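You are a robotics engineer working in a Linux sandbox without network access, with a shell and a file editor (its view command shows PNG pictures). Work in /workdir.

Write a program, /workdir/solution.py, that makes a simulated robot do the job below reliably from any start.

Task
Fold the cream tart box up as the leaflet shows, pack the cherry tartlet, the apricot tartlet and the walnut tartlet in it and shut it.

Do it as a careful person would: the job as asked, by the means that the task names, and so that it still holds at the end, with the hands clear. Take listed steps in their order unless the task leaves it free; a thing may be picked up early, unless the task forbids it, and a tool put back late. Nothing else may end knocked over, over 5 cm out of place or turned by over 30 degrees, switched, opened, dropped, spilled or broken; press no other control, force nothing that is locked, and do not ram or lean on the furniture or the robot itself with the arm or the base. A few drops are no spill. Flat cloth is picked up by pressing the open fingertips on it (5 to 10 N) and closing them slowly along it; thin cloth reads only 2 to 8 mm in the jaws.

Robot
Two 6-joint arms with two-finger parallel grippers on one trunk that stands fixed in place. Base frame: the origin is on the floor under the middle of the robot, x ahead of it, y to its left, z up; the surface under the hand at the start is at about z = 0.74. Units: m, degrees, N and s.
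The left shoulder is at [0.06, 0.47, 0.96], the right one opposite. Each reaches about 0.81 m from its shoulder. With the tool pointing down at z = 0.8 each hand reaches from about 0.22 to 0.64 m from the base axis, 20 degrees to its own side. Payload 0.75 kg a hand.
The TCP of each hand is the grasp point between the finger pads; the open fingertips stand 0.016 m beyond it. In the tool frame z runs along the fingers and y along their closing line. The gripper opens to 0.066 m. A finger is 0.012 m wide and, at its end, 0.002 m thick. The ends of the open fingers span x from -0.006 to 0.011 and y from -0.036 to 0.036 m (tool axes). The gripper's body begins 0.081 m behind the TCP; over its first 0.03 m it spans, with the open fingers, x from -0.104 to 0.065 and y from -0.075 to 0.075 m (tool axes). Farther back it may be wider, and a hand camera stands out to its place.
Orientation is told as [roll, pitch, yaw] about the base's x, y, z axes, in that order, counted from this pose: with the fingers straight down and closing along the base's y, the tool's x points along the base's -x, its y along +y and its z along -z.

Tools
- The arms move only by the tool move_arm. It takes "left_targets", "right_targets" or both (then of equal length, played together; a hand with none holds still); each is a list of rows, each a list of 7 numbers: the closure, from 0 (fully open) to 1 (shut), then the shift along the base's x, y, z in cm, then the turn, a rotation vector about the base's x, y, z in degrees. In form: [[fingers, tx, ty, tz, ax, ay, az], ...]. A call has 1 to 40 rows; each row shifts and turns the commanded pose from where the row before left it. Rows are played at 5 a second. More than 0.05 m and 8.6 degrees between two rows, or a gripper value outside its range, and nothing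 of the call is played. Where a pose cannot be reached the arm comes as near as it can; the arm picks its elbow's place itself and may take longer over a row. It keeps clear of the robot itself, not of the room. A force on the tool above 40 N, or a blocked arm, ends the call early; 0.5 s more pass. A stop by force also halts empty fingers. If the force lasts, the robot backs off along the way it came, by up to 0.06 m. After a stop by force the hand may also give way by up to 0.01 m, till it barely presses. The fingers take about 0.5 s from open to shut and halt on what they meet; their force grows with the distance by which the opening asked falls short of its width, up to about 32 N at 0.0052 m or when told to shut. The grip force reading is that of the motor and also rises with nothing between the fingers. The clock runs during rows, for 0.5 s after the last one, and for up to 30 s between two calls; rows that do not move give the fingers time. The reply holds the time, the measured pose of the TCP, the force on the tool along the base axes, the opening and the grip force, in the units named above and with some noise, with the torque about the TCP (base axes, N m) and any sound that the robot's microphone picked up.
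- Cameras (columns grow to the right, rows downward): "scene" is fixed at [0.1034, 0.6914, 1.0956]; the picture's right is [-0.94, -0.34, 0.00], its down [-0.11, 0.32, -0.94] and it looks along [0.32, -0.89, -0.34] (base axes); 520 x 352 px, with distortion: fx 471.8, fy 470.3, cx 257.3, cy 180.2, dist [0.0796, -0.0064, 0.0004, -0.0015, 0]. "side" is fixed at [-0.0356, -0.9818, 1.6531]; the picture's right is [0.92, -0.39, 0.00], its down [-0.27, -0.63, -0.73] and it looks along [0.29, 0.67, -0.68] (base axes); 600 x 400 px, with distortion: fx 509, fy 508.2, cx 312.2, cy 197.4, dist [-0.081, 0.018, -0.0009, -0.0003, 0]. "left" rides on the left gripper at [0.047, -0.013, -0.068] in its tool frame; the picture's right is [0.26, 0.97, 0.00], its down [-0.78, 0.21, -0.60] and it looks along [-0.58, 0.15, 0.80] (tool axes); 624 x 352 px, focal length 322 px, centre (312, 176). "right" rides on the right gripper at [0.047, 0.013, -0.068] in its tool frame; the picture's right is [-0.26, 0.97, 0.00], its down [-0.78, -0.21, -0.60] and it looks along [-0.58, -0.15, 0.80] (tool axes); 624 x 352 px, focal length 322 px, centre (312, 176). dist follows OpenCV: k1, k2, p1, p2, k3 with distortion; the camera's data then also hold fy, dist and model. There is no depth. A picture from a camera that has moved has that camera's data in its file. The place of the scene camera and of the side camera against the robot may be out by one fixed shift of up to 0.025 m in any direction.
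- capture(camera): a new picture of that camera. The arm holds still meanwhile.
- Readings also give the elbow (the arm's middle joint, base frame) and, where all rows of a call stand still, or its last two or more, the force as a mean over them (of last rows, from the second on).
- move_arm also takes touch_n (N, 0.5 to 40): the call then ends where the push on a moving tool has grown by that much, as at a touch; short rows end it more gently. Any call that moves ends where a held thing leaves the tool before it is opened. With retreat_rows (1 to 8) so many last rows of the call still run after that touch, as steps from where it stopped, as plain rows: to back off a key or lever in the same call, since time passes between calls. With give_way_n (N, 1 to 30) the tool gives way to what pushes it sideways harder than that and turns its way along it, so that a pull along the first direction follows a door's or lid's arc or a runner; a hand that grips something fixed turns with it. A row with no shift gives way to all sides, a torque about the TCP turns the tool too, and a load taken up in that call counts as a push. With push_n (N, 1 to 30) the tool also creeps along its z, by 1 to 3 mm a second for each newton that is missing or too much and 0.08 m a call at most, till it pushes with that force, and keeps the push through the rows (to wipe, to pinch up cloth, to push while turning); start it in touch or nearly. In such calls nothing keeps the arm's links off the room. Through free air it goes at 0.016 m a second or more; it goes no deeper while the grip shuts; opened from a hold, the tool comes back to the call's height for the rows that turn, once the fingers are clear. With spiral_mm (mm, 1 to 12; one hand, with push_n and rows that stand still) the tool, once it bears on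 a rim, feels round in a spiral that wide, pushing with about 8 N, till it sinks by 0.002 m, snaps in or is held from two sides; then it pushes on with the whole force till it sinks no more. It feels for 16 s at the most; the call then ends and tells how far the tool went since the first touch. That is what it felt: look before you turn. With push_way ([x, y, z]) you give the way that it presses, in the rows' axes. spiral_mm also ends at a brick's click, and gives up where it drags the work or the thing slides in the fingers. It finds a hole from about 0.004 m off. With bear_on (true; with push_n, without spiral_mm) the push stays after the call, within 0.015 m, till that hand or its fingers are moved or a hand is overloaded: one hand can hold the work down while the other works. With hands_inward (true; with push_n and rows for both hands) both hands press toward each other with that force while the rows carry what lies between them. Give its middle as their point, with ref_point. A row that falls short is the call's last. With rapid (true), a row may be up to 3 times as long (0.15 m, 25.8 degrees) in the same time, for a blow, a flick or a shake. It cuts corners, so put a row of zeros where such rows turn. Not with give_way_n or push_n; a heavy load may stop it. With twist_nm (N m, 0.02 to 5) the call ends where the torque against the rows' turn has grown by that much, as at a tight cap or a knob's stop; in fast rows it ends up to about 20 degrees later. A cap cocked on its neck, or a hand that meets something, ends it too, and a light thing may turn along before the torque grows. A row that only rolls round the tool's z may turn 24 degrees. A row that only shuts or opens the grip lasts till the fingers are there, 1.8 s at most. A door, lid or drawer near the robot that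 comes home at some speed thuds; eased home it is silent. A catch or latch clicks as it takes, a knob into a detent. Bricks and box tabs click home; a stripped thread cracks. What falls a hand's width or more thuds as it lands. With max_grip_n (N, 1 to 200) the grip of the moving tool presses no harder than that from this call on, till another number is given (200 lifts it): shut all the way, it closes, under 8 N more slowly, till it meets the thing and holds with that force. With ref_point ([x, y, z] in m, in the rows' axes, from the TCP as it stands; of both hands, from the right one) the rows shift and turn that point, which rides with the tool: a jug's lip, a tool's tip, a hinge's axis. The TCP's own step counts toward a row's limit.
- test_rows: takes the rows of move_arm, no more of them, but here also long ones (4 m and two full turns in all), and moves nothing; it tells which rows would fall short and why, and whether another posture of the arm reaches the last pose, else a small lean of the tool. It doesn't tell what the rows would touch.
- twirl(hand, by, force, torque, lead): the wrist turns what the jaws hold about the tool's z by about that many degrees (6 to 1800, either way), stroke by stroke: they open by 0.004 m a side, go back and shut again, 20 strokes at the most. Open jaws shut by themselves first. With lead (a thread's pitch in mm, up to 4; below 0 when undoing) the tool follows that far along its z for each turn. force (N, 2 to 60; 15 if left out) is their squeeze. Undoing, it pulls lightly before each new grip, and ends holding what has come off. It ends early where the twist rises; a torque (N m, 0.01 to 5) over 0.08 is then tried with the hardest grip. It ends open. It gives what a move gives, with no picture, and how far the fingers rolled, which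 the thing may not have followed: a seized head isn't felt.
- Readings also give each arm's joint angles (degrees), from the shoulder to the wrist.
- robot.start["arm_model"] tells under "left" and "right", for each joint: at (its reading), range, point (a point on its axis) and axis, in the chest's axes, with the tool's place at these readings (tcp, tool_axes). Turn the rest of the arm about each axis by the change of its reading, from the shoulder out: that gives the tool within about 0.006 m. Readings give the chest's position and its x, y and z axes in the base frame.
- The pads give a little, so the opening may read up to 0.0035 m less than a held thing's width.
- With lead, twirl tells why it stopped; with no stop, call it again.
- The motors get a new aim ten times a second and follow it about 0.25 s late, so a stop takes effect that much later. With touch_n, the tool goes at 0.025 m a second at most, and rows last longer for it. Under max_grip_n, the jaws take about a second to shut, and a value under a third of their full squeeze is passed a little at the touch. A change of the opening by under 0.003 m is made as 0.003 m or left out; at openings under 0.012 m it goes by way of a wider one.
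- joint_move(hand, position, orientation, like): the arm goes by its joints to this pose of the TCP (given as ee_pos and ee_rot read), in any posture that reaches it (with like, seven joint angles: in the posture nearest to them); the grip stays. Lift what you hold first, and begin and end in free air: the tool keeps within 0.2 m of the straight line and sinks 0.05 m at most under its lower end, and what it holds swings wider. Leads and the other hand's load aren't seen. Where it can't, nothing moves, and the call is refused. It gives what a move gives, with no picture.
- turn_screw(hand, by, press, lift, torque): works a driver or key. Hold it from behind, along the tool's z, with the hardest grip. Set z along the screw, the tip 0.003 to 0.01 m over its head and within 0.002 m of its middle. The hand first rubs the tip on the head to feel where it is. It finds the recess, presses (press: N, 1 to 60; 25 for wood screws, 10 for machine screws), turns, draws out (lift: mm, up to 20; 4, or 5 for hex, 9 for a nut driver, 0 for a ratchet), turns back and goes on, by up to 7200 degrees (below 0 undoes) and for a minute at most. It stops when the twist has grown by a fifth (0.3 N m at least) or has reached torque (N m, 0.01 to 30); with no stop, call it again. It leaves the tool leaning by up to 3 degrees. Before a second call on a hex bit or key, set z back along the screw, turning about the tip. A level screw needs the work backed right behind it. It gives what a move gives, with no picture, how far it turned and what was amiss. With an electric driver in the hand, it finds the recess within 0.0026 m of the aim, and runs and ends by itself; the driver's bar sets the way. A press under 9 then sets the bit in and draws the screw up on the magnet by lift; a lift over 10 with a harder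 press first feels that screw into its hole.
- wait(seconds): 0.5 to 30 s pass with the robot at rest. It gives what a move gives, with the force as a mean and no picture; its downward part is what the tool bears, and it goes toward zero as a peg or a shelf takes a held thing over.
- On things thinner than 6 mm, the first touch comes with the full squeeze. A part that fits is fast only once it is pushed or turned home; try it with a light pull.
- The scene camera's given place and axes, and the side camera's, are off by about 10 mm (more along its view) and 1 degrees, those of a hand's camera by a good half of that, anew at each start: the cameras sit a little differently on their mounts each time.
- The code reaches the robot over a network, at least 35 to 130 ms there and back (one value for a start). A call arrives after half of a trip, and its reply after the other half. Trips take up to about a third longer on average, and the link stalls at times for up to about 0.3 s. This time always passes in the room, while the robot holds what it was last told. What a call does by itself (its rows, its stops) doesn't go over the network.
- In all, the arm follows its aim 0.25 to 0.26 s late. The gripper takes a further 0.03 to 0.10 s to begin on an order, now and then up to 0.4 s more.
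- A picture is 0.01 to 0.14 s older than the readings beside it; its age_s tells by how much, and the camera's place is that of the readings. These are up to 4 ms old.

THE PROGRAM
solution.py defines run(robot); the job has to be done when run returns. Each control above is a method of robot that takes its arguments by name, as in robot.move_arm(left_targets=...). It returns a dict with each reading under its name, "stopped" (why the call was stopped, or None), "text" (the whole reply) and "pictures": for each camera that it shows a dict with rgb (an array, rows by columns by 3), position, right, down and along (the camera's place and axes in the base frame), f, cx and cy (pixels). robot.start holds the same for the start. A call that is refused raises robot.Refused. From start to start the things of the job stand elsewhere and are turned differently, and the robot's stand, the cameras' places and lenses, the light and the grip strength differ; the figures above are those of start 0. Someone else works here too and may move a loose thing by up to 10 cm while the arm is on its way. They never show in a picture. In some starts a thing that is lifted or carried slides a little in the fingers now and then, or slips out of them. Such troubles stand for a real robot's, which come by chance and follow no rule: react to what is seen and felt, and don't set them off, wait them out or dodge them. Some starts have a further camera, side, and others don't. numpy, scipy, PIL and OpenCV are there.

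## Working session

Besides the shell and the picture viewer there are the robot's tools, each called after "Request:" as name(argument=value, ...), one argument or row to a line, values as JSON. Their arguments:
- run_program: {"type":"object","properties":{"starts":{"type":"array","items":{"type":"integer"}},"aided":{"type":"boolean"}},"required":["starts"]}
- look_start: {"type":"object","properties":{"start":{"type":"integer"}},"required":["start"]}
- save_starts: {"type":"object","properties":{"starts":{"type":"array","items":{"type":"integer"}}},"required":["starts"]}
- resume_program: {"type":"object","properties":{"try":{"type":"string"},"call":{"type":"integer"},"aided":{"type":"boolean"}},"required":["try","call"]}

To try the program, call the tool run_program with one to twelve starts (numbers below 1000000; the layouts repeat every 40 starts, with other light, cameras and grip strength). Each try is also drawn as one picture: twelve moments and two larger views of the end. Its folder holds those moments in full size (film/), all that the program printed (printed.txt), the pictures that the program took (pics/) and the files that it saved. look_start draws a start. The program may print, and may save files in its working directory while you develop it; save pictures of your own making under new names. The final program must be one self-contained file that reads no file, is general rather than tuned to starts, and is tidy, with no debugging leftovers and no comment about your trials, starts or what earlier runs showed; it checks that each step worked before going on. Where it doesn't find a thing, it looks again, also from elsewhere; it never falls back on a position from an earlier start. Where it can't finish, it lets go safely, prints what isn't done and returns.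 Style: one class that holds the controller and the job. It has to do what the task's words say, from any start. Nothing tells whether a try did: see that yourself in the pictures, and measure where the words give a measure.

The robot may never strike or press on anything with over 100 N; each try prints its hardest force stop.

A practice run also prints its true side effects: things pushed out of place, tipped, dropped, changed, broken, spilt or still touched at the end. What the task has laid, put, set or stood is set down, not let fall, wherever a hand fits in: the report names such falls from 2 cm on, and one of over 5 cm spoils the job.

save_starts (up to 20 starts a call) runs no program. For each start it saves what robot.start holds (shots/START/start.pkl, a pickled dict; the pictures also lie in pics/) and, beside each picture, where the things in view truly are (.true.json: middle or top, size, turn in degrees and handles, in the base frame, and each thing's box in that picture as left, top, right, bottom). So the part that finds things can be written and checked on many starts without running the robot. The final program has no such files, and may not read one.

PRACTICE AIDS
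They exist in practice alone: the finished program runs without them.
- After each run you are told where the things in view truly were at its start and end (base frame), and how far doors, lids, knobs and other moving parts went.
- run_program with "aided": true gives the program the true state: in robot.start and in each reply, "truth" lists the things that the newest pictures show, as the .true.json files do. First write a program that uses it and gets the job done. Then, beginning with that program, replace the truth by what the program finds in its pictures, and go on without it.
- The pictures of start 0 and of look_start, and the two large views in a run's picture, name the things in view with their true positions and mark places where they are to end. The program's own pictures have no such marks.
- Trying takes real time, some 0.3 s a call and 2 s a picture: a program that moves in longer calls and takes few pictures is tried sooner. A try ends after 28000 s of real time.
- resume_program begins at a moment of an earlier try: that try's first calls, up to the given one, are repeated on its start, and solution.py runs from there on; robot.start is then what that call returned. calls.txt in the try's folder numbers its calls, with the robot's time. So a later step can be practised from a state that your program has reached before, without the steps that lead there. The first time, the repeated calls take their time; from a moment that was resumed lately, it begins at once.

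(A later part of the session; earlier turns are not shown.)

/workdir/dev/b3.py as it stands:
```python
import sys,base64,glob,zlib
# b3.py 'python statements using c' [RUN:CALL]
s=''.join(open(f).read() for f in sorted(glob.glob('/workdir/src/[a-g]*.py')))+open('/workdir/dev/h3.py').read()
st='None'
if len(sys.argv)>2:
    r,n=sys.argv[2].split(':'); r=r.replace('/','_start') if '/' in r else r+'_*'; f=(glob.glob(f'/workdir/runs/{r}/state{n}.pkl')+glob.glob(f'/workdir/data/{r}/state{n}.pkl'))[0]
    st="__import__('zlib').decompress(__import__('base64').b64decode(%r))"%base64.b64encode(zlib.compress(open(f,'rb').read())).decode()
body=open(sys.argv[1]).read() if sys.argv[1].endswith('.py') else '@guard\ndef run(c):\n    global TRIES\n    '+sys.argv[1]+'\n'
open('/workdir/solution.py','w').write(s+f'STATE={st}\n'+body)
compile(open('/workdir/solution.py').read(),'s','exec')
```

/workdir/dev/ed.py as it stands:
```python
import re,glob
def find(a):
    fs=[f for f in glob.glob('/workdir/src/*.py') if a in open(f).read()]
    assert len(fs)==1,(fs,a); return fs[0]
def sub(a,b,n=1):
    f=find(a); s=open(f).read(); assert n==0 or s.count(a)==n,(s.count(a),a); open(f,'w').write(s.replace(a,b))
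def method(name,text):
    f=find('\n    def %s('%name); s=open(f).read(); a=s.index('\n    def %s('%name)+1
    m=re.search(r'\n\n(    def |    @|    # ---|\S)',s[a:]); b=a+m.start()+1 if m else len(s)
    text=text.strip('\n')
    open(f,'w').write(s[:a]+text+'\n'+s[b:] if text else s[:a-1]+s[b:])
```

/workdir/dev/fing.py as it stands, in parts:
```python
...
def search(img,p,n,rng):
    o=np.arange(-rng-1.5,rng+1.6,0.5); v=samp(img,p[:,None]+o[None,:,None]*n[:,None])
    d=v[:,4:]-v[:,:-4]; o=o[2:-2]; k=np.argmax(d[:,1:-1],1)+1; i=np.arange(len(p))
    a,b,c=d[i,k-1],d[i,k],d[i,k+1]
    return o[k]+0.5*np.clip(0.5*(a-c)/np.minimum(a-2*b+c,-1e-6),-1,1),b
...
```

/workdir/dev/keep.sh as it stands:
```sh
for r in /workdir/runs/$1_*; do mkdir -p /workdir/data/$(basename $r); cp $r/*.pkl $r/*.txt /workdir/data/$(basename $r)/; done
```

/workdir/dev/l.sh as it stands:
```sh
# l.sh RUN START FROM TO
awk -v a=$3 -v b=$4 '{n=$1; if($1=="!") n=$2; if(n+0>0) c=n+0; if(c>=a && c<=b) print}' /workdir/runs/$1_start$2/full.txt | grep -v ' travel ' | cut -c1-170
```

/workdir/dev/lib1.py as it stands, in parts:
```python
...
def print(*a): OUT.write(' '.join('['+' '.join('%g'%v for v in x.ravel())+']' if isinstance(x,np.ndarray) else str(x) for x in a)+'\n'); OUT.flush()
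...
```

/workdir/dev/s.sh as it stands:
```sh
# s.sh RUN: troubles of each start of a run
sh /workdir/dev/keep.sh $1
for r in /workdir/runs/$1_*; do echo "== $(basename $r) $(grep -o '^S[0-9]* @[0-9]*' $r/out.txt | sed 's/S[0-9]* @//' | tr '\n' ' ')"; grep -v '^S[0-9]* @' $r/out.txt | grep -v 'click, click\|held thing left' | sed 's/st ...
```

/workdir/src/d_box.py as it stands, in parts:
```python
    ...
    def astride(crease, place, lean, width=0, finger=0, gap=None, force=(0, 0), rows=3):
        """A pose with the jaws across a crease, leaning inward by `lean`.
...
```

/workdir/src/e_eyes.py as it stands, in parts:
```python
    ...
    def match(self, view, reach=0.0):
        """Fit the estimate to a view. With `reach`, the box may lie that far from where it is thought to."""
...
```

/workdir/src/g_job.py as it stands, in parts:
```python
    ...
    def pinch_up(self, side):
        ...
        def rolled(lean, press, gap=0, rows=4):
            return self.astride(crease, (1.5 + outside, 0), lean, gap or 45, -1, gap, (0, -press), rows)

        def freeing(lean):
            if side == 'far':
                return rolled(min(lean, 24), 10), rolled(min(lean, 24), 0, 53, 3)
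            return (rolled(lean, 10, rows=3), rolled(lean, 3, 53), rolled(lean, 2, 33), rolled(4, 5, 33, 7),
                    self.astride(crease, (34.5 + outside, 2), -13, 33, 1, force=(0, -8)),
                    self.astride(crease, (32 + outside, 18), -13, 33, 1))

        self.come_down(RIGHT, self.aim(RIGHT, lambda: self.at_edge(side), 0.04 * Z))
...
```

```bash
cd /workdir && sh dev/s.sh 095; sh dev/l.sh 095 214 17 100 | grep "pinch\|lift_off\|While"; echo; sh dev/l.sh 095 254 17 100 | grep "pinch\|lift_off\|While"
```

```text
== 095_start214 17 81 108 
> raise the far side: the ear slipped from the fingertips.
> raise the far side: the far side still lies flat.
  ! 67   ["right hand out of reach, approached as far as the arm can: row 2 (row 2: the arm can't take that pose from this posture
== 095_start254 17 62 103 
> raise the near side: the ear slipped from the fingertips.
22 lift_off r [1 -63 55] e [2 0 2] F [0 -1 -3] g 65.9 | [13 1 0]   
30 pinch_up r [130 -114 4] e [0 0 0] F [-8 -1 4] g 46.7 | [2 1 0]   
31 pinch_up r [114 -115 4] e [-2 -1 0] F [7 1 -3] g 47.0 | [-4 2 0]   
32 pinch_up r [114 -115 2] e [-1 -1 0] F [6 1 12] g 47.0 | [-4 2 0]  fbe=2 
33 pinch_up r [113 -115 1] e [-1 -1 -1] F [7 1 11] g 43.5 | [-6 2 -1]  fbe=-0 
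34 pinch_up r [111 -116 3] e [-3 -2 -1] F [8 0 11] g 43.5 | [-7 2 -1]  fs=6 
35 pinch_up r [108 -116 7] e [-4 -2 -1] F [8 1 11] g 43.5 | [-9 2 -1]  fs=15 fbe=-2 
36 pinch_up r [106 -117 12] e [-5 -3 -1] F [1 0 12] g 43.5 | [-9 3 -2]  fs=27 
40 pinch_up r [97 -113 5] e [-12 1 -10] F [2 0 2] g 0.0 | [-2 1 0]  fs=9 
41 lift_off r [109 -114 40] e [0 0 0] F [3 0 -3] g 0.0 | [-2 1 0]   
While trying to raise the far side: the ear slipped from the fingertips.
While trying to raise the far side: the far side still lies flat.
57 pinch_up r [129 -114 3] e [-2 0 0] F [1 1 3] g 46.7 | [3 4 0]   
58 pinch_up r [115 -113 3] e [-1 1 0] F [8 1 -3] g 46.7 | [-2 5 0]   
59 pinch_up r [114 -114 2] e [-1 0 0] F [7 0 13] g 46.9 | [-3 5 0]  fbe=1 
60 pinch_up r [114 -115 1] e [-1 -1 -1] F [6 3 12] g 42.9 | [-5 5 -1]  fbe=-1 
61 pinch_up r [112 -115 3] e [-2 -1 -1] F [9 2 10] g 43.0 | [-6 5 -1]  fs=16 
62 pinch_up r [108 -116 7] e [-5 -2 -1] F [9 1 10] g 43.0 | [-8 7 -2]  fs=26 
63 pinch_up r [105 -117 12] e [-6 -3 -1] F [1 1 10] g 43.0 | [-7 7 -3]  fs=39 fbe=-3 
65 pinch_up r [105 -115 14] e [-4 -1 -1] F [-3 -3 18] g 43.0 | [-6 8 -3]  fs=45 
67 pinch_up r [107 -115 13] e [0 0 0] F [-10 -2 18] g 43.0 | [-10 4 0] 1 fs=41 
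68 pinch_up r [116 -114 11] e [0 0 -1] F [-14 -3 23] g 53.1 | [-7 4 0]  fs=24 fbe=-1 
69 lift_off r [110 -113 24] e [-5 1 -14] F [-1 1 -3] g 53.1 | [-10 5 -1]   
86 pinch_up r [-130 112 3] e [1 0 0] F [0 -3 4] g 47.2 | [3 3 0]   
87 pinch_up r [-114 111 4] e [2 -1 0] F [-3 -3 2] g 47.2 | [9 1 -1]   
88 pinch_up r [-113 111 3] e [1 -1 1] F [-3 -3 23] g 47.0 | [9 1 -1]   
89 pinch_up r [-113 111 3] e [1 -1 1] F [-1 -3 24] g 46.6 | [9 1 -1]   
90 pinch_up r [-113 111 6] e [0 -1 2] F [-6 -7 26] g 46.2 | [9 1 -1]  ns=7 nfe=4 
91 pinch_up r [-112 111 10] e [0 -1 2] F [-8 -8 26] g 46.1 | [9 1 -1]  ns=15 nfe=9 
92 pinch_up r [-110 112 17] e [-1 0 2] F [-9 -8 29] g 43.8 | [10 2 -1] 1 ns=32 
94 pinch_up r [-107 113 19] e [0 1 2] F [-10 -8 27] g 43.7 | [10 2 -1] 1 BW=-2 ns=39 
96 pinch_up r [-104 112 24] e [1 0 1] F [-1 -1 -2] g 33.3 | [10 2 -1]  BW=-0 ns=15 nfe=-1 
97 lift_off r [-104 111 48] e [1 -1 0] F [-1 0 -5] g 33.3 | [10 2 -1]   

22 lift_off r [1 -61 53] e [0 0 0] F [-1 0 -4] g 66.0 | [14 2 0]   
28 pinch_up r [132 -115 4] e [1 -1 1] F [-9 -2 6] g 46.4 | [3 1 0]   
29 pinch_up r [118 -115 4] e [1 -1 0] F [8 0 -2] g 47.2 | [-1 1 0]   
30 pinch_up r [118 -115 2] e [0 -1 0] F [6 2 14] g 47.2 | [-1 1 0]   
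31 pinch_up r [119 -116 2] e [1 -2 0] F [6 -1 11] g 43.6 | [-3 0 0]   
32 pinch_up r [116 -116 4] e [0 -2 0] F [8 1 12] g 43.6 | [-4 0 0]  fs=6 
33 pinch_up r [113 -117 7] e [-3 -3 -1] F [8 2 11] g 43.6 | [-6 0 -1]  fs=16 
34 pinch_up r [110 -117 12] e [-4 -3 -1] F [1 1 11] g 43.6 | [-5 2 -2]  fs=28 
36 pinch_up r [109 -117 15] e [-3 -3 0] F [-2 -3 15] g 43.2 | [-4 3 -2]  fs=34 
40 pinch_up r [122 -116 15] e [4 -2 3] F [-4 -1 4] g 52.8 | [3 -2 0]  fs=13 
41 lift_off r [118 -114 37] e [-1 0 0] F [0 0 -4] g 53.2 | [2 -2 0]   
67 pinch_up r [-131 110 4] e [-1 -2 0] F [-1 -1 6] g 46.8 | [3 2 0]   
68 pinch_up r [-116 111 4] e [0 -1 0] F [-3 -3 2] g 47.2 | [8 1 -1]   
69 pinch_up r [-116 111 2] e [0 -1 0] F [-2 -5 22] g 47.2 | [8 1 -1]   
70 pinch_up r [-117 111 3] e [-1 -1 1] F [-2 -1 12] g 37.6 | [10 0 -1]   
71 pinch_up r [-105 112 4] e [10 0 0] F [2 -1 17] g 0.0 | [8 1 0]   
72 lift_off r [-116 113 31] e [-1 1 2] F [0 -1 -3] g 0.0 | [3 1 0]   
While trying to raise the near side: the ear slipped from the fingertips.
81 pinch_up r [-130 112 4] e [0 0 0] F [-1 -6 7] g 46.8 | [4 3 0]   
82 pinch_up r [-121 115 3] e [-4 3 0] F [-5 -5 5] g 47.6 | [5 3 0]   
83 pinch_up r [-111 111 4] e [6 -1 0] F [0 3 -2] g 47.2 | [12 1 -1]   
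84 pinch_up r [-110 111 2] e [1 -1 0] F [-3 -5 25] g 47.2 | [12 1 -2]   
85 pinch_up r [-111 111 2] e [0 -1 0] F [-2 -3 8] g 43.6 | [13 1 -1]   
86 pinch_up r [-111 111 3] e [-1 -1 -1] F [-6 -6 24] g 43.6 | [15 2 -1]  ns=6 
87 pinch_up r [-111 111 7] e [-2 -1 -1] F [-7 -8 26] g 43.2 | [16 2 0]  ns=16 
88 pinch_up r [-107 112 15] e [-1 0 0] F [-10 -8 27] g 43.2 | [17 3 0]  ns=33 nfe=-2 
90 pinch_up r [-105 113 18] e [-1 1 1] F [-10 -9 28] g 43.2 | [17 4 0]  ns=40 
92 pinch_up r [-100 114 23] e [2 2 0] F [-1 -1 -4] g 33.2 | [12 7 0] 26 FW=-3 ns=9 
93 lift_off r [-102 114 49] e [0 2 0] F [-1 1 -4] g 33.2 | [13 5 -1] 26  
```

```bash
cd /workdir && grep "out of reach" runs/095_start214/out.txt | cut -c1-330; sh dev/l.sh 095 254 90 103; sh dev/l.sh 095 214 36 41; python3 - <<'E'
import glob,re,numpy as np
out=[];n=0
for f in sorted(glob.glob('/workdir/runs/0[7-9][0-9]_start*/full.txt')):
    L=[l for l in open(f) if re.match(r'\d+ \w',l)]
    for a,b in zip(L,L[1:]):
        if 'pinch_up' in a and 'lift_off' in b:
            n+=1
            t=[re.search(r'\| \[.*?\] (\d*)',x)[1] or '0' for x in (a,b)]
            if max(map(int,t))>3: out.append('%s:%s:%s:%s'%(f.split('/')[3].replace('_start','/'),a.split()[0],'near' if a.split()[3][1]=='-' else 'far','/'.join(t)))
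print(n,out)
E
```

```text
  ! 67   ["right hand out of reach, approached as far as the arm can: row 2 (row 2: the arm can't take that pose from this posture; short by 0.004 m and 2.0 degrees)"]
90 pinch_up r [-105 113 18] e [-1 1 1] F [-10 -9 28] g 43.2 | [17 4 0]  ns=40 
92 pinch_up r [-100 114 23] e [2 2 0] F [-1 -1 -4] g 33.2 | [12 7 0] 26 FW=-3 ns=9 
93 lift_off r [-102 114 49] e [0 2 0] F [-1 1 -4] g 33.2 | [13 5 -1] 26  
95 LOOK r  62/71 [-6.2 -4.2 -0.2] ns+2~1
96 come_down r [-123 19 17] e [-1 -1 -1] F [0 2 2] g 66.0 | [6 5 0]   
97 bend_side r [-72 23 27] e [1 3 1] F [-6 -4 4] g 2.4 | [6 5 0]  ns=135 
99 bend_side r [-101 21 37] e [0 1 0] F [3 3 -1] g 2.0 | [6 4 0]  ns=83 nfe=-1 
100 carry_box r [-166 -24 36] e [2 0 -1] F [3 3 -2] g 2.0 | [-58 -24 8]   
101 let_go r [-106 22 73] e [2 2 -3] F [0 0 -3] g 30.0 | [6 4 0]  ns=80 
103 LOOK r  150/153 [-4.9 -2.7 0.1] 
S2 @103 t234 [368 -256 0] err[-5 -3 0] ns=80
36 pinch_up r [106 -117 12] e [-5 -3 -1] F [1 0 12] g 43.5 | [-9 3 -2]  fs=27 
  ! 38 stopped in row 4 (right hand): the held thing left the tool; the commanded pose is now the  
40 pinch_up r [97 -113 5] e [-12 1 -10] F [2 0 2] g 0.0 | [-2 1 0]  fs=9 
41 lift_off r [109 -114 40] e [0 0 0] F [3 0 -3] g 0.0 | [-2 1 0]   
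While trying to raise the far side: the ear slipped from the fingertips.
113 ['079/15:65:near:26/26', '079/2:65:near:26/25', '079/24:64:near:27/26', '079/31:67:near:25/25', '080/47:80:near:25/25', '080/49:74:near:26/26', '080/53:72:near:26/26', '080/56:66:near:25/26', '081/41:63:near:27/26', '081/57:74:near:27/26', '081/59:72:near:26/27', '081/61:90:near:25/25', '081/62:71:near:25/24', '083/25:97:near:25/24', '083/34:77:near:27/27', '087/33:70:near:26/26', '087/35:68:near:26/26', '088/35:70:near:26/26', '088/36:69:near:20/19', '088/36:97:near:29/29', '088/37:73:near:26/26', '088/39:90:near:25/25', '090/109:63:near:27/26', '090/114:87:near:27/26', '090/115:65:near:27/27', '090/118:90:near:26/26', '090/119:67:near:26/26', '090/128:90:near:26/25', '092/204:65:near:27/26', '095/254:92:near:26/26']
```

```bash
cd /workdir && cat > solution.py <<'E'
import cv2, numpy as np
def run(robot):
    for t in robot.start.get('truth', []):
        if t['name'] in ('cream tart box','cream tart box right front ear','cream tart box front wall','cream tart box left side'):
            print({k: t[k] for k in t if k in ('name','centre','tilt','now')})
    ims=[]
    for cam in ('scene','right'):
        r=robot.capture(camera=cam); ims.append(np.array(r['pictures'][cam]['rgb'])[:352])
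    cv2.imwrite('mine.png', np.hstack(ims)[...,::-1])
E
```

```text
(no output)
```

Request:
resume_program(
  try="095_start254",
  call=93,
  aided=true,
)

```text
start 254: the program ran to its end; ended at 206 s after 2 calls; force stops 0; side effects: tart box front is still touched; tart box right front ear is still touched; picture: runs/096_start254/film.png
truly, at the start (base frame, m): cream tart box middle [0.452, -0.236, 0.741], turned -179.0 degrees; cherry tartlet middle [0.476, 0.182, 0.754], turned 159.0 degrees; cream tart box inside top [0.452, -0.237, 0.743], turned -179.0 degrees; apricot tartlet middle [0.443, 0.107, 0.754], turned -161.0 degrees; walnut tartlet middle [0.41, 0.032, 0.754], turned -121.0 degrees; black baking tray middle [0.443, 0.107, 0.746], turned 159.0 degrees; cream tart box right front ear middle [0.326, -0.121, 0.741], turned to -0.0 degrees (shut 90.0, open 0.0); cream tart box right side middle [0.329, -0.239, 0.741], turned to 0.0 degrees (shut 90.0, open 0.0); cream tart box front wall middle [0.449, -0.119, 0.741], turned to -0.0 degrees (shut 90.0, open 0.0); cream tart box wall top middle [0.448, -0.091, 0.741], turned to -0.0 degrees (shut 90.0, open 0.0); cream tart box inner wall middle [0.447, -0.063, 0.741], turned to 0.0 degrees (shut 90.0, open 0.0); cream tart box right back ear middle [0.332, -0.355, 0.741], turned to 0.0 degrees (shut 90.0, open 0.0); cream tart box left front ear middle [0.571, -0.115, 0.741], turned to -0.0 degrees (shut 90.0, open 0.0); cream tart box back wall middle [0.455, -0.352, 0.741], turned to -0.0 degrees (shut 90.0, open 0.0); cream tart box left side middle [0.574, -0.233, 0.741], turned to 0.0 degrees (shut 90.0, open 0.0); cream tart box left back ear middle [0.577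, -0.349, 0.741], turned to 0.0 degrees (shut 90.0, open 0.0)
truly, at the end (base frame, m): cream tart box middle [0.418, -0.245, 0.824], turned 169.0 degrees; cherry tartlet middle [0.476, 0.182, 0.754], turned 159.0 degrees; cream tart box inside top [0.417, -0.247, 0.825], turned 169.0 degrees; apricot tartlet middle [0.443, 0.107, 0.754], turned -161.0 degrees; walnut tartlet middle [0.41, 0.032, 0.754], turned -121.0 degrees; cream tart box right front ear middle [0.325, -0.108, 0.787], turned to -2.9 degrees (shut 90.0, open 0.0); cream tart box front wall middle [0.436, -0.13, 0.835], turned to -3.1 degrees (shut 90.0, open 0.0); cream tart box right side middle [0.308, -0.224, 0.776], turned to 8.9 degrees (shut 90.0, open 0.0); cream tart box wall top middle [0.441, -0.102, 0.836], turned to 1.3 degrees (shut 90.0, open 0.0); cream tart box inner wall middle [0.445, -0.075, 0.839], turned to 1.4 degrees (shut 90.0, open 0.0); cream tart box left front ear middle [0.516, -0.148, 0.901], turned to -1.3 degrees (shut 90.0, open 0.0); cream tart box right back ear middle [0.291, -0.338, 0.765], turned to 0.2 degrees (shut 90.0, open 0.0); cream tart box left side middle [0.498, -0.264, 0.89], turned to 79.7 degrees (shut 90.0, open 0.0); black baking tray middle [0.443, 0.107, 0.746], turned 159.0 degrees; cream tart box back wall middle [0.401, -0.36, 0.813], turned to 0.6 degrees (shut 90.0, open 0.0); cream tart box left back ear middle [0.482, -0.378, 0.878], turned to -1.4 degrees (shut 90.0, open 0.0)
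truly, parts that move: cream tart box right front ear turns from 90 (shut) to 0 (open) degrees: -0 at the start, -2.9 to 1.4 on the way, -2.9 at the end; cream tart box right side turns from 90 (shut) to 0 (open) degrees: 0 at the start, 0 to 40.6 on the way, 8.9 at the end; cream tart box front wall turns from 90 (shut) to 0 (open) degrees: -0 at the start, -3.2 to 0.2 on the way, -3.1 at the end; cream tart box wall top turns from 90 (shut) to 0 (open) degrees: -0 at the start, -0 to 1.3 on the way, 1.3 at the end; cream tart box inner wall turns from 90 (shut) to 0 (open) degrees: 0 at the start, 0 to 1.4 on the way, 1.4 at the end; cream tart box right back ear turns from 90 (shut) to 0 (open) degrees: 0 at the start, 0 to 0.2 on the way, 0.2 at the end; cream tart box left front ear turns from 90 (shut) to 0 (open) degrees: -0 at the start, -1.4 to -0 on the way, -1.3 at the end; cream tart box back wall turns from 90 (shut) to 0 (open) degrees: -0 at the start, -1.9 to 0.6 on the way, 0.6 at the end
{'name': 'cream tart box', 'centre': [0.418, -0.245, 0.825], 'tilt': 26}
{'name': 'cream tart box right front ear', 'centre': [0.325, -0.108, 0.787], 'now': -2.5}
{'name': 'cream tart box front wall', 'centre': [0.436, -0.13, 0.835], 'now': -3.1}
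{'name': 'cream tart box left side', 'centre': [0.498, -0.264, 0.89], 'now': 79.7}
```

View /workdir/runs/096_start254/mine.png

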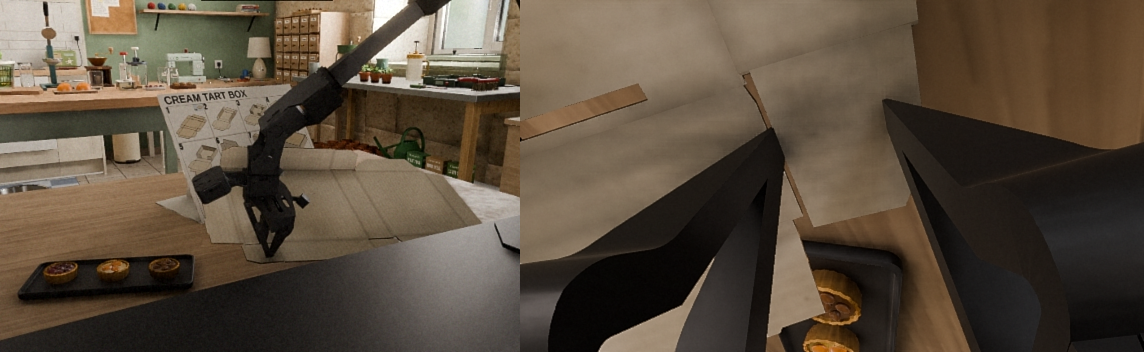

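```bash
cd /workdir && PYTHONPATH=dev python3 - <<'E'
from ed import *
sub('''rolled(lean, 2, 33), rolled(4, 5, 33, 7),
                    self.astride(crease, (34.5 + outside, 2), -13, 33, 1, force=(0, -8)),
                    self.astride(crease, (32 + outside, 18), -13, 33, 1))''','''rolled(lean, 2, 18), rolled(6, 5, 18, 7),
                    self.astride(crease, (19.5 + outside, 2), -6, 18, 1, force=(0, -13)),
                    self.astride(crease, (19.5 + outside, 2), -15, 18, 1, force=(0, -13)),
                    self.astride(crease, (18 + outside, 14), -15, 18, 1, rows=6))''')
E
python3 dev/b3.py 'c.job(2)'
cat > dev/tilt.py <<'E'
import glob,re,sys
# tilt.py RUN: the box's tilt and the side's angle after each freeing of the fingertip; any other large tilt
for f in sorted(glob.glob('/workdir/runs/%s_start*/full.txt'%sys.argv[1])):
    L=[l.strip() for l in open(f) if re.match(r'\d+ [a-z]',l)]
    print('==',f.split('/')[3])
    for p,a,b in zip(L,L[1:],L[2:]):
        if 'pinch_up' in a and 'lift_off' in b and a.split()[3][1]=='-':
            for x in (p,a,b): print('  ',x[:110])
E
```

```text
(no output)
```

Request:
run_program(
  starts=[254,109,115,119],
  aided=true,
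)

```text
start 254: the program ran to its end; ended at 250 s after 114 calls; force stops 0; side effects: none; picture: runs/097_start254/film.png
truly, at the start (base frame, m): cream tart box middle [0.452, -0.236, 0.741], turned -179.0 degrees; cherry tartlet middle [0.476, 0.182, 0.754], turned 159.0 degrees; cream tart box inside top [0.452, -0.237, 0.743], turned -179.0 degrees; apricot tartlet middle [0.443, 0.107, 0.754], turned -161.0 degrees; walnut tartlet middle [0.41, 0.032, 0.754], turned -121.0 degrees; black baking tray middle [0.443, 0.107, 0.746], turned 159.0 degrees; cream tart box right front ear middle [0.326, -0.121, 0.741], turned to -0.0 degrees (shut 90.0, open 0.0); cream tart box right side middle [0.329, -0.239, 0.741], turned to 0.0 degrees (shut 90.0, open 0.0); cream tart box front wall middle [0.449, -0.119, 0.741], turned to -0.0 degrees (shut 90.0, open 0.0); cream tart box wall top middle [0.448, -0.091, 0.741], turned to -0.0 degrees (shut 90.0, open 0.0); cream tart box inner wall middle [0.447, -0.063, 0.741], turned to 0.0 degrees (shut 90.0, open 0.0); cream tart box right back ear middle [0.332, -0.355, 0.741], turned to 0.0 degrees (shut 90.0, open 0.0); cream tart box left front ear middle [0.571, -0.115, 0.741], turned to -0.0 degrees (shut 90.0, open 0.0); cream tart box back wall middle [0.455, -0.352, 0.741], turned to -0.0 degrees (shut 90.0, open 0.0); cream tart box left side middle [0.574, -0.233, 0.741], turned to 0.0 degrees (shut 90.0, open 0.0); cream tart box left back ear middle [0.577, -0.349, 0.741], turned to 0.0 degrees (shut 90.0, open 0.0)
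truly, at the end (base frame, m): cream tart box middle [0.365, -0.254, 0.742], turned -180.0 degrees; cherry tartlet middle [0.476, 0.182, 0.754], turned 159.0 degrees; cream tart box inside top [0.365, -0.256, 0.743], turned -180.0 degrees; apricot tartlet middle [0.443, 0.107, 0.754], turned -161.0 degrees; walnut tartlet middle [0.41, 0.032, 0.754], turned -121.0 degrees; cream tart box right back ear middle [0.263, -0.371, 0.766], turned to -0.6 degrees (shut 90.0, open 0.0); cream tart box left back ear middle [0.468, -0.37, 0.766], turned to -1.3 degrees (shut 90.0, open 0.0); cream tart box back wall middle [0.365, -0.371, 0.741], turned to -0.0 degrees (shut 90.0, open 0.0); cream tart box lid middle [0.366, -0.483, 0.741], turned to -0.0 degrees (shut 90.0, open 0.0); cream tart box right lid wing middle [0.253, -0.486, 0.742], turned to 0.4 degrees (shut 90.0, open 0.0); cream tart box left lid wing middle [0.478, -0.486, 0.742], turned to 0.1 degrees (shut 90.0, open 0.0); cream tart box right side middle [0.263, -0.255, 0.766], turned to 79.4 degrees (shut 90.0, open 0.0); cream tart box left side middle [0.467, -0.254, 0.766], turned to 79.5 degrees (shut 90.0, open 0.0); cream tart box lid flap middle [0.366, -0.59, 0.742], turned to 0.0 degrees (shut 90.0, open 0.0); black baking tray middle [0.443, 0.107, 0.746], turned 159.0 degrees; cream tart box right front ear middle [0.262, -0.137, 0.766], turned to -0.8 degrees (shut 90.0, open 0.0)
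truly, parts that move: cream tart box right front ear turns from 90 (shut) to 0 (open) degrees: -0 at the start, -0.8 to 10.4 on the way, -0.8 at the end; cream tart box right side turns from 90 (shut) to 0 (open) degrees: 0 at the start, 0 to 134.6 on the way, 79.4 at the end; cream tart box front wall turns from 90 (shut) to 0 (open) degrees: -0 at the start, -0 to 1.5 on the way, 0.1 at the end; cream tart box wall top turns from 90 (shut) to 0 (open) degrees: -0 at the start, -0 to 0.2 on the way, 0.1 at the end; cream tart box inner wall turns from 90 (shut) to 0 (open) degrees: 0 at the start, 0 to 0 on the way, 0 at the end; cream tart box right back ear turns from 90 (shut) to 0 (open) degrees: 0 at the start, -0.6 to 1 on the way, -0.6 at the end; cream tart box left front ear turns from 90 (shut) to 0 (open) degrees: -0 at the start, -1.5 to 0.1 on the way, -1.3 at the end; cream tart box back wall turns from 90 (shut) to 0 (open) degrees: -0 at the start, -3.1 to -0 on the way, -0 at the end

start 109: the program ran to its end; ended at 173 s after 76 calls; force stops 0; side effects: none; picture: runs/097_start109/film.png
truly, at the start (base frame, m): cream tart box middle [0.366, -0.125, 0.741], turned 174.0 degrees; cherry tartlet middle [0.292, 0.145, 0.754], turned -83.0 degrees; cream tart box inside top [0.366, -0.126, 0.743], turned 174.0 degrees; apricot tartlet middle [0.374, 0.15, 0.754], turned -43.0 degrees; walnut tartlet middle [0.456, 0.156, 0.754], turned -3.0 degrees; cream tart box right side middle [0.244, -0.112, 0.741], turned to 0.0 degrees (shut 90.0, open 0.0); cream tart box front wall middle [0.378, -0.008, 0.741], turned to -0.0 degrees (shut 90.0, open 0.0); cream tart box wall top middle [0.381, 0.02, 0.741], turned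 to -0.0 degrees (shut 90.0, open 0.0); cream tart box right front ear middle [0.257, 0.005, 0.741], turned to -0.0 degrees (shut 90.0, open 0.0); black baking tray middle [0.374, 0.15, 0.746], turned -83.0 degrees; cream tart box back wall middle [0.354, -0.241, 0.741], turned to -0.0 degrees (shut 90.0, open 0.0); cream tart box inner wall middle [0.384, 0.048, 0.741], turned to 0.0 degrees (shut 90.0, open 0.0); cream tart box left side middle [0.488, -0.137, 0.741], turned to 0.0 degrees (shut 90.0, open 0.0); cream tart box right back ear middle [0.232, -0.227, 0.741], turned to 0.0 degrees (shut 90.0, open 0.0); cream tart box left front ear middle [0.5, -0.02, 0.741], turned to -0.0 degrees (shut 90.0, open 0.0); cream tart box left back ear middle [0.476, -0.253, 0.741], turned to 0.0 degrees (shut 90.0, open 0.0)
truly, at the end (base frame, m): cream tart box middle [0.366, -0.231, 0.742], turned 179.0 degrees; cherry tartlet middle [0.292, 0.145, 0.754], turned -83.0 degrees; cream tart box inside top [0.366, -0.232, 0.743], turned 179.0 degrees; apricot tartlet middle [0.374, 0.15, 0.754], turned -43.0 degrees; walnut tartlet middle [0.456, 0.156, 0.754], turned -3.0 degrees; cream tart box right back ear middle [0.262, -0.345, 0.766], turned to -1.1 degrees (shut 90.0, open 0.0); cream tart box left back ear middle [0.467, -0.349, 0.766], turned to -1.2 degrees (shut 90.0, open 0.0); cream tart box back wall middle [0.364, -0.347, 0.742], turned to -0.0 degrees (shut 90.0, open 0.0); cream tart box lid middle [0.362, -0.459, 0.741], turned to -0.0 degrees (shut 90.0, open 0.0); cream tart box right lid wing middle [0.25, -0.461, 0.742], turned to 0.3 degrees (shut 90.0, open 0.0); cream tart box left lid wing middle [0.475, -0.464, 0.742], turned to 0.3 degrees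 (shut 90.0, open 0.0); cream tart box right side middle [0.264, -0.229, 0.766], turned to 79.6 degrees (shut 90.0, open 0.0); cream tart box left side middle [0.468, -0.232, 0.766], turned to 79.7 degrees (shut 90.0, open 0.0); black baking tray middle [0.374, 0.15, 0.746], turned -83.0 degrees; cream tart box lid flap middle [0.361, -0.566, 0.742], turned to 0.0 degrees (shut 90.0, open 0.0); cream tart box right front ear middle [0.265, -0.112, 0.766], turned to -1.1 degrees (shut 90.0, open 0.0)
truly, parts that move: cream tart box right side turns from 90 (shut) to 0 (open) degrees: 0 at the start, 0 to 135 on the way, 79.6 at the end; cream tart box front wall turns from 90 (shut) to 0 (open) degrees: -0 at the start, -0 to 1.3 on the way, 0 at the end; cream tart box wall top turns from 90 (shut) to 0 (open) degrees: -0 at the start, -0 to 0.1 on the way, 0.1 at the end; cream tart box right front ear turns from 90 (shut) to 0 (open) degrees: -0 at the start, -1.1 to 10.8 on the way, -1.1 at the end; cream tart box back wall turns from 90 (shut) to 0 (open) degrees: -0 at the start, -1.7 to 0.1 on the way, -0 at the end; cream tart box inner wall turns from 90 (shut) to 0 (open) degrees: 0 at the start, 0 to 0 on the way, -0 at the end; cream tart box left side turns from 90 (shut) to 0 (open) degrees: 0 at the start, 0 to 135.9 on the way, 79.7 at the end; cream tart box right back ear turns from 90 (shut) to 0 (open) degrees: 0 at the start, -1.1 to 0.4 on the way, -1.1 at the end

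start 115: the program ran to its end; ended at 223 s after 96 calls; force stops 0; side effects: none; picture: runs/097_start115/film.png
truly, at the start (base frame, m): cream tart box middle [0.395, -0.072, 0.741], turned -170.0 degrees; cherry tartlet middle [0.499, 0.35, 0.754], turned 172.0 degrees; cream tart box inside top [0.395, -0.073, 0.743], turned -170.0 degrees; apricot tartlet middle [0.484, 0.27, 0.754], turned -148.0 degrees; walnut tartlet middle [0.468, 0.189, 0.754], turned -108.0 degrees; cream tart box right front ear middle [0.254, 0.023, 0.741], turned to -0.0 degrees (shut 90.0, open 0.0); cream tart box right side middle [0.274, -0.093, 0.741], turned to 0.0 degrees (shut 90.0, open 0.0); black baking tray middle [0.484, 0.27, 0.746], turned 172.0 degrees; cream tart box front wall middle [0.375, 0.043, 0.741], turned to -0.0 degrees (shut 90.0, open 0.0); cream tart box wall top middle [0.37, 0.071, 0.741], turned to -0.0 degrees (shut 90.0, open 0.0); cream tart box inner wall middle [0.365, 0.099, 0.741], turned to 0.0 degrees (shut 90.0, open 0.0); cream tart box right back ear middle [0.295, -0.207, 0.741], turned to 0.0 degrees (shut 90.0, open 0.0); cream tart box back wall middle [0.415, -0.187, 0.741], turned to -0.0 degrees (shut 90.0, open 0.0); cream tart box left front ear middle [0.496, 0.065, 0.741], turned to -0.0 degrees (shut 90.0, open 0.0); cream tart box left side middle [0.516, -0.05, 0.741], turned to 0.0 degrees (shut 90.0, open 0.0); cream tart box left back ear middle [0.536, -0.165, 0.741], turned to 0.0 degrees (shut 90.0, open 0.0)
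truly, at the end (base frame, m): cream tart box middle [0.371, -0.23, 0.742], turned -179.0 degrees; cherry tartlet middle [0.499, 0.35, 0.754], turned 172.0 degrees; cream tart box inside top [0.371, -0.232, 0.743], turned -179.0 degrees; apricot tartlet middle [0.484, 0.27, 0.754], turned -148.0 degrees; walnut tartlet middle [0.468, 0.189, 0.754], turned -108.0 degrees; cream tart box right back ear middle [0.27, -0.348, 0.766], turned to -1.2 degrees (shut 90.0, open 0.0); cream tart box left back ear middle [0.475, -0.346, 0.766], turned to -1.3 degrees (shut 90.0, open 0.0); cream tart box back wall middle [0.372, -0.347, 0.741], turned to -0.0 degrees (shut 90.0, open 0.0); cream tart box lid middle [0.374, -0.459, 0.741], turned to 0.0 degrees (shut 90.0, open 0.0); cream tart box right lid wing middle [0.261, -0.463, 0.742], turned to 0.5 degrees (shut 90.0, open 0.0); cream tart box right side middle [0.269, -0.231, 0.766], turned to 79.7 degrees (shut 90.0, open 0.0); cream tart box left lid wing middle [0.486, -0.461, 0.742], turned to 0.5 degrees (shut 90.0, open 0.0); cream tart box left side middle [0.473, -0.229, 0.766], turned to 79.6 degrees (shut 90.0, open 0.0); cream tart box lid flap middle [0.375, -0.566, 0.742], turned to 0.0 degrees (shut 90.0, open 0.0); black baking tray middle [0.484, 0.27, 0.746], turned 172.0 degrees; cream tart box right front ear middle [0.268, -0.114, 0.766], turned to -1.2 degrees (shut 90.0, open 0.0)
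truly, parts that move: cream tart box right front ear turns from 90 (shut) to 0 (open) degrees: -0 at the start, -2.9 to 1.4 on the way, -1.2 at the end; cream tart box right side turns from 90 (shut) to 0 (open) degrees: 0 at the start, 0 to 135.1 on the way, 79.7 at the end; cream tart box front wall turns from 90 (shut) to 0 (open) degrees: -0 at the start, -0.2 to 0.9 on the way, 0.2 at the end; cream tart box wall top turns from 90 (shut) to 0 (open) degrees: -0 at the start, -0 to 1.2 on the way, 0.9 at the end; cream tart box inner wall turns from 90 (shut) to 0 (open) degrees: 0 at the start, 0 to 1.2 on the way, 1 at the end; cream tart box right back ear turns from 90 (shut) to 0 (open) degrees: 0 at the start, -1.2 to 0.3 on the way, -1.2 at the end; cream tart box back wall turns from 90 (shut) to 0 (open) degrees: -0 at the start, -0.6 to 0.1 on the way, -0 at the end; cream tart box left front ear turns from 90 (shut) to 0 (open) degrees: -0 at the start, -1.6 to -0 on the way, -1.2 at the end

start 119: the program ran to its end; ended at 230 s after 97 calls; force stops 0; side effects: none; picture: runs/097_start119/film.png
truly, at the start (base frame, m): cream tart box middle [0.352, -0.115, 0.741], turned 166.0 degrees; cherry tartlet middle [0.428, 0.165, 0.754], turned -90.0 degrees; cream tart box inside top [0.352, -0.117, 0.743], turned 166.0 degrees; apricot tartlet middle [0.51, 0.161, 0.754], turned -50.0 degrees; walnut tartlet middle [0.592, 0.156, 0.754], turned -10.0 degrees; cream tart box back wall middle [0.324, -0.228, 0.741], turned to -0.0 degrees (shut 90.0, open 0.0); cream tart box right side middle [0.233, -0.085, 0.741], turned to 0.0 degrees (shut 90.0, open 0.0); cream tart box right back ear middle [0.205, -0.198,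 0.741], turned to 0.0 degrees (shut 90.0, open 0.0); cream tart box left side middle [0.471, -0.145, 0.741], turned to 0.0 degrees (shut 90.0, open 0.0); cream tart box front wall middle [0.38, -0.002, 0.741], turned to -0.0 degrees (shut 90.0, open 0.0); cream tart box left back ear middle [0.443, -0.257, 0.741], turned to 0.0 degrees (shut 90.0, open 0.0); cream tart box wall top middle [0.387, 0.026, 0.741], turned to -0.0 degrees (shut 90.0, open 0.0); cream tart box right front ear middle [0.262, 0.029, 0.741], turned to -0.0 degrees (shut 90.0, open 0.0); lid middle [0.31, 0.95, 0.773], turned 67.0 degrees; cream tart box lid middle [0.297, -0.337, 0.741], turned to 0.0 degrees (shut 90.0, open 0.0); cream tart box inner wall middle [0.394, 0.053, 0.741], turned to -0.0 degrees (shut 90.0, open 0.0)
truly, at the end (base frame, m): cream tart box middle [0.368, -0.231, 0.742], turned -180.0 degrees; cherry tartlet middle [0.428, 0.165, 0.754], turned -90.0 degrees; cream tart box inside top [0.368, -0.233, 0.743], turned -180.0 degrees; apricot tartlet middle [0.51, 0.161, 0.754], turned -50.0 degrees; walnut tartlet middle [0.592, 0.156, 0.754], turned -10.0 degrees; cream tart box right back ear middle [0.267, -0.348, 0.766], turned to -1.0 degrees (shut 90.0, open 0.0); cream tart box left back ear middle [0.472, -0.347, 0.766], turned to -1.1 degrees (shut 90.0, open 0.0); cream tart box back wall middle [0.369, -0.348, 0.742], turned to 0.0 degrees (shut 90.0, open 0.0); cream tart box lid middle [0.37, -0.46, 0.742], turned to -0.0 degrees (shut 90.0, open 0.0); cream tart box right lid wing middle [0.257, -0.464, 0.742], turned to 0.5 degrees (shut 90.0, open 0.0); cream tart box left lid wing middle [0.482, -0.462, 0.742], turned to 0.5 degrees (shut 90.0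, open 0.0); cream tart box right side middle [0.266, -0.232, 0.766], turned to 79.8 degrees (shut 90.0, open 0.0); cream tart box left side middle [0.471, -0.231, 0.766], turned to 79.2 degrees (shut 90.0, open 0.0); cream tart box lid flap middle [0.37, -0.567, 0.742], turned to 0.0 degrees (shut 90.0, open 0.0); black baking tray middle [0.51, 0.161, 0.746], turned -90.0 degrees; cream tart box right front ear middle [0.265, -0.115, 0.766], turned to -1.0 degrees (shut 90.0, open 0.0)
truly, parts that move: cream tart box back wall turns from 90 (shut) to 0 (open) degrees: -0 at the start, -0.2 to 0.1 on the way, 0 at the end; cream tart box right side turns from 90 (shut) to 0 (open) degrees: 0 at the start, 0 to 135 on the way, 79.8 at the end; cream tart box right back ear turns from 90 (shut) to 0 (open) degrees: 0 at the start, -1 to 0.4 on the way, -1 at the end; cream tart box left side turns from 90 (shut) to 0 (open) degrees: 0 at the start, 0 to 135.1 on the way, 79.2 at the end; cream tart box front wall turns from 90 (shut) to 0 (open) degrees: -0 at the start, -0.1 to 0.8 on the way, 0 at the end; cream tart box left back ear turns from 90 (shut) to 0 (open) degrees: 0 at the start, -2.5 to 1.4 on the way, -1.1 at the end; cream tart box wall top turns from 90 (shut) to 0 (open) degrees: -0 at the start, -0 to 1.2 on the way, 0.9 at the end; cream tart box right front ear turns from 90 (shut) to 0 (open) degrees: -0 at the start, -2.8 to 2.3 on the way, -1 at the end
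```

```bash
cd /workdir && sh dev/s.sh 097; python3 dev/tilt.py 097; python3 - <<'E'
import glob,re,collections
# any other place where the box was tilted without that being meant
C=collections.defaultdict(list)
for f in sorted(glob.glob('/workdir/runs/0[89][0-9]_start*/full.txt')):
    st='?'
    for l in open(f):
        if re.match(r'S\d+ @',l): st=l.split()[0]
        m=re.match(r'(\d+) (\w+) ([lr]) .*\| \[.*?\] (\d+)',l)
        if m and int(m[4])>4: C[(st,m[2],m[3])].append(int(m[4]))
for k,v in C.items(): print(*k,len(v),max(v))
E
```

```text
== 097_start109 17 51 76 
== 097_start115 17 52 96 
== 097_start119 17 51 97 
== 097_start254 17 72 114 
> raise the far side: the ear slipped from the fingertips.
> raise the near side: the ear slipped from the fingertips.
== 097_start109
   63 pinch_up r [-112 114 19] e [-1 2 2] F [-9 -7 26] g 43.7 | [7 -2 -1] 1 ns=37
   65 pinch_up r [-103 110 18] e [0 -2 0] F [2 5 -3] g 17.8 | [7 -7 -1]  ns=14 nfe=-1
   66 lift_off r [-101 112 43] e [1 0 0] F [1 -1 -4] g 17.8 | [7 -7 -1]
== 097_start115
   64 pinch_up r [-108 111 17] e [-2 -1 1] F [-10 -10 26] g 43.1 | [16 0 0]  ns=41
   66 pinch_up r [-99 106 15] e [-1 -6 -2] F [-1 1 -3] g 18.2 | [19 0 2]  ns=12 nfe=-1
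   67 lift_off r [-97 113 44] e [1 1 1] F [1 0 -4] g 18.2 | [19 0 2]
== 097_start119
   65 pinch_up r [-106 113 18] e [-1 1 1] F [-7 -6 25] g 43.0 | [13 -2 0]  ns=42
   67 pinch_up r [-95 110 18] e [1 -2 1] F [1 4 -2] g 17.8 | [16 -3 1]  ns=11 nfe=-1
   68 lift_off r [-94 113 45] e [2 1 2] F [1 1 -3] g 17.8 | [16 -3 1]
== 097_start254
   82 pinch_up r [-117 114 6] e [1 2 3] F [-5 -5 26] g 42.4 | [7 2 -1]  ns=8
   83 pinch_up r [-102 113 4] e [15 1 -4] F [3 1 16] g 0.0 | [3 2 0]  ns=0
   84 lift_off r [-115 115 32] e [2 3 -1] F [-1 0 -3] g 0.0 | [-2 1 1]
   101 pinch_up r [-110 114 19] e [-1 2 2] F [-8 -7 26] g 43.6 | [9 4 0] 1 ns=38
   103 pinch_up r [-102 108 16] e [-1 -4 -2] F [0 4 -3] g 18.0 | [11 2 1]  BW=-0 ns=14 nfe=-1
   104 lift_off r [-101 114 41] e [0 2 -1] F [0 0 -3] g 18.0 | [11 2 1]
S4 start_fro r 42 10
S4 start_fro l 39 10
S8 raise_lid l 42 16
S8 raise_lid r 41 16
S1 pinch_up r 26 29
S1 lift_off r 26 29
S1 withdraw r 3 14
S1 travel r 18 22
S15 shut_lid r 4 18
S15 withdraw l 1 20
S4 withdraw l 3 8
```

```bash
cd /workdir && sh dev/l.sh 097 115 66 96 | grep -v "settle"; sh dev/l.sh 097 119 68 80 | grep -v "settle"; sh dev/l.sh 097 109 66 72
```

```text
66 pinch_up r [-99 106 15] e [-1 -6 -2] F [-1 1 -3] g 18.2 | [19 0 2]  ns=12 nfe=-1 
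67 lift_off r [-97 113 44] e [1 1 1] F [1 0 -4] g 18.2 | [19 0 2]   
69 LOOK r  56/79 [-7.1 5.6 -1] ns+4~2
70 come_down r [-122 18 17] e [1 -2 -1] F [0 0 2] g 65.6 | [8 -4 1]   
72 bend_side r [-61 23 43] e [9 3 15] F [0 -4 18] g 8.4 | [40 0 1]  ns=98 
74 bend_side r [-100 20 42] e [2 0 3] F [2 4 1] g 1.9 | [11 -4 0]  ns=81 
75 carry_box r [-153 -5 42] e [3 1 3] F [3 3 -1] g 2.0 | [-40 -11 10]   
76 let_go r [-106 19 80] e [2 -1 1] F [0 -1 -4] g 29.9 | [12 -3 1]  ns=58 
78 LOOK r  145/150 [-6 -1.1 -0.8] 
80 LOOK r  71/72 [-5.6 -0.6 -0.9] 
81 take_far_ r [93 28 25] e [-1 -2 0] F [-1 1 2] g 59.9 | [6 1 1]   
82 grip_card r [95 31 27] e [2 1 2] F [-5 -4 1] g 2.0 | [0 0 1]   
83 carry_box r [135 17 27] e [1 0 2] F [-7 -5 2] g 1.9 | [36 5 -9]   
84 let_go r [103 32 67] e [1 2 3] F [1 0 -3] g 29.9 | [-1 1 1]   
86 LOOK r  148/150 [-5.6 -2.1 -0.8] 
88 LOOK r  69/75 [-6.5 -1.7 -0.6] 
89 come_down r [-101 19 41] e [0 -1 0] F [1 1 2] g 65.9 | [6 3 1]   
90 bend_side r [-73 22 26] e [1 2 2] F [-4 -3 4] g 2.0 | [7 3 1]  ns=135 
92 bend_side r [-100 21 35] e [0 1 2] F [2 4 -1] g 1.9 | [7 2 0]  ns=83 
93 carry_box r [-135 -2 34] e [3 0 2] F [2 4 0] g 1.9 | [-24 -3 10]   
94 let_go r [-107 22 74] e [2 0 1] F [0 -1 -3] g 29.9 | [8 2 1]  ns=80 
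96 LOOK r  147/153 [-7 -2.4 -0.9] 
S2 @96 t223 [371 -230 1] err[-7 -2 -1] ns=80
68 lift_off r [-94 113 45] e [2 1 2] F [1 1 -3] g 17.8 | [16 -3 1]   
70 LOOK r  54/78 [-3.2 8 0] ns+4~2
71 come_down r [-122 19 17] e [0 -1 -1] F [0 1 3] g 66.0 | [4 -7 0]   
72 bend_side r [-60 26 43] e [11 6 15] F [2 -2 18] g 7.5 | [32 -4 0]  ns=104 
74 bend_side r [-99 24 43] e [3 4 3] F [3 3 4] g 1.9 | [7 -6 0]  ns=81 
75 carry_box r [-155 -1 42] e [3 4 2] F [2 1 1] g 1.9 | [-45 -11 10]   
76 let_go r [-105 26 79] e [2 5 0] F [0 0 -3] g 30.0 | [8 -3 0]  ns=63 
78 LOOK r  149/151 [-1.2 1.2 0.4] ns-2~1
80 LOOK r  74/76 [-1 1.4 0.3] ns-2~1
66 lift_off r [-101 112 43] e [1 0 0] F [1 -1 -4] g 17.8 | [7 -7 -1]   
68 LOOK r  70/79 [-3.8 3.1 0.9] ns+4~2
69 come_down r [-122 20 17] e [0 0 -1] F [-1 0 2] g 65.8 | [4 -2 -1]   
70 bend_side r [-70 23 29] e [2 3 2] F [-5 -3 4] g 1.9 | [5 0 0]  ns=135 
72 bend_side r [-100 22 39] e [1 2 2] F [3 6 -1] g 1.9 | [4 -1 -1]  ns=83 
```

```bash
cd /workdir && PYTHONPATH=dev python3 - <<'E'
from ed import *
sub('''            return (rolled(lean, 10, rows=3), rolled(lean, 3, 53), rolled(lean, 2, 18), rolled(6, 5, 18, 7),
                    self.astride(crease, (19.5 + outside, 2), -6, 18, 1, force=(0, -13)),
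                    self.astride(crease, (19.5 + outside, 2), -15, 18, 1, force=(0, -13)),
                    self.astride(crease, (18 + outside, 14), -15, 18, 1, rows=6))''',
'''            return (rolled(lean, 10, rows=3), rolled(lean, 3, 53),
                    *[rolled(lean, 1, gap, 1) for gap in (45, 37, 29, 21, 14)],
                    self.astride(crease, (14 + outside, 7), -16, 14, 1, rows=10),
                    self.astride(crease, (14 + outside, 5), -16, 14, 1, rows=2))''')
E
python3 dev/b3.py 'c.job(2)'
```

```text
(no output)
```

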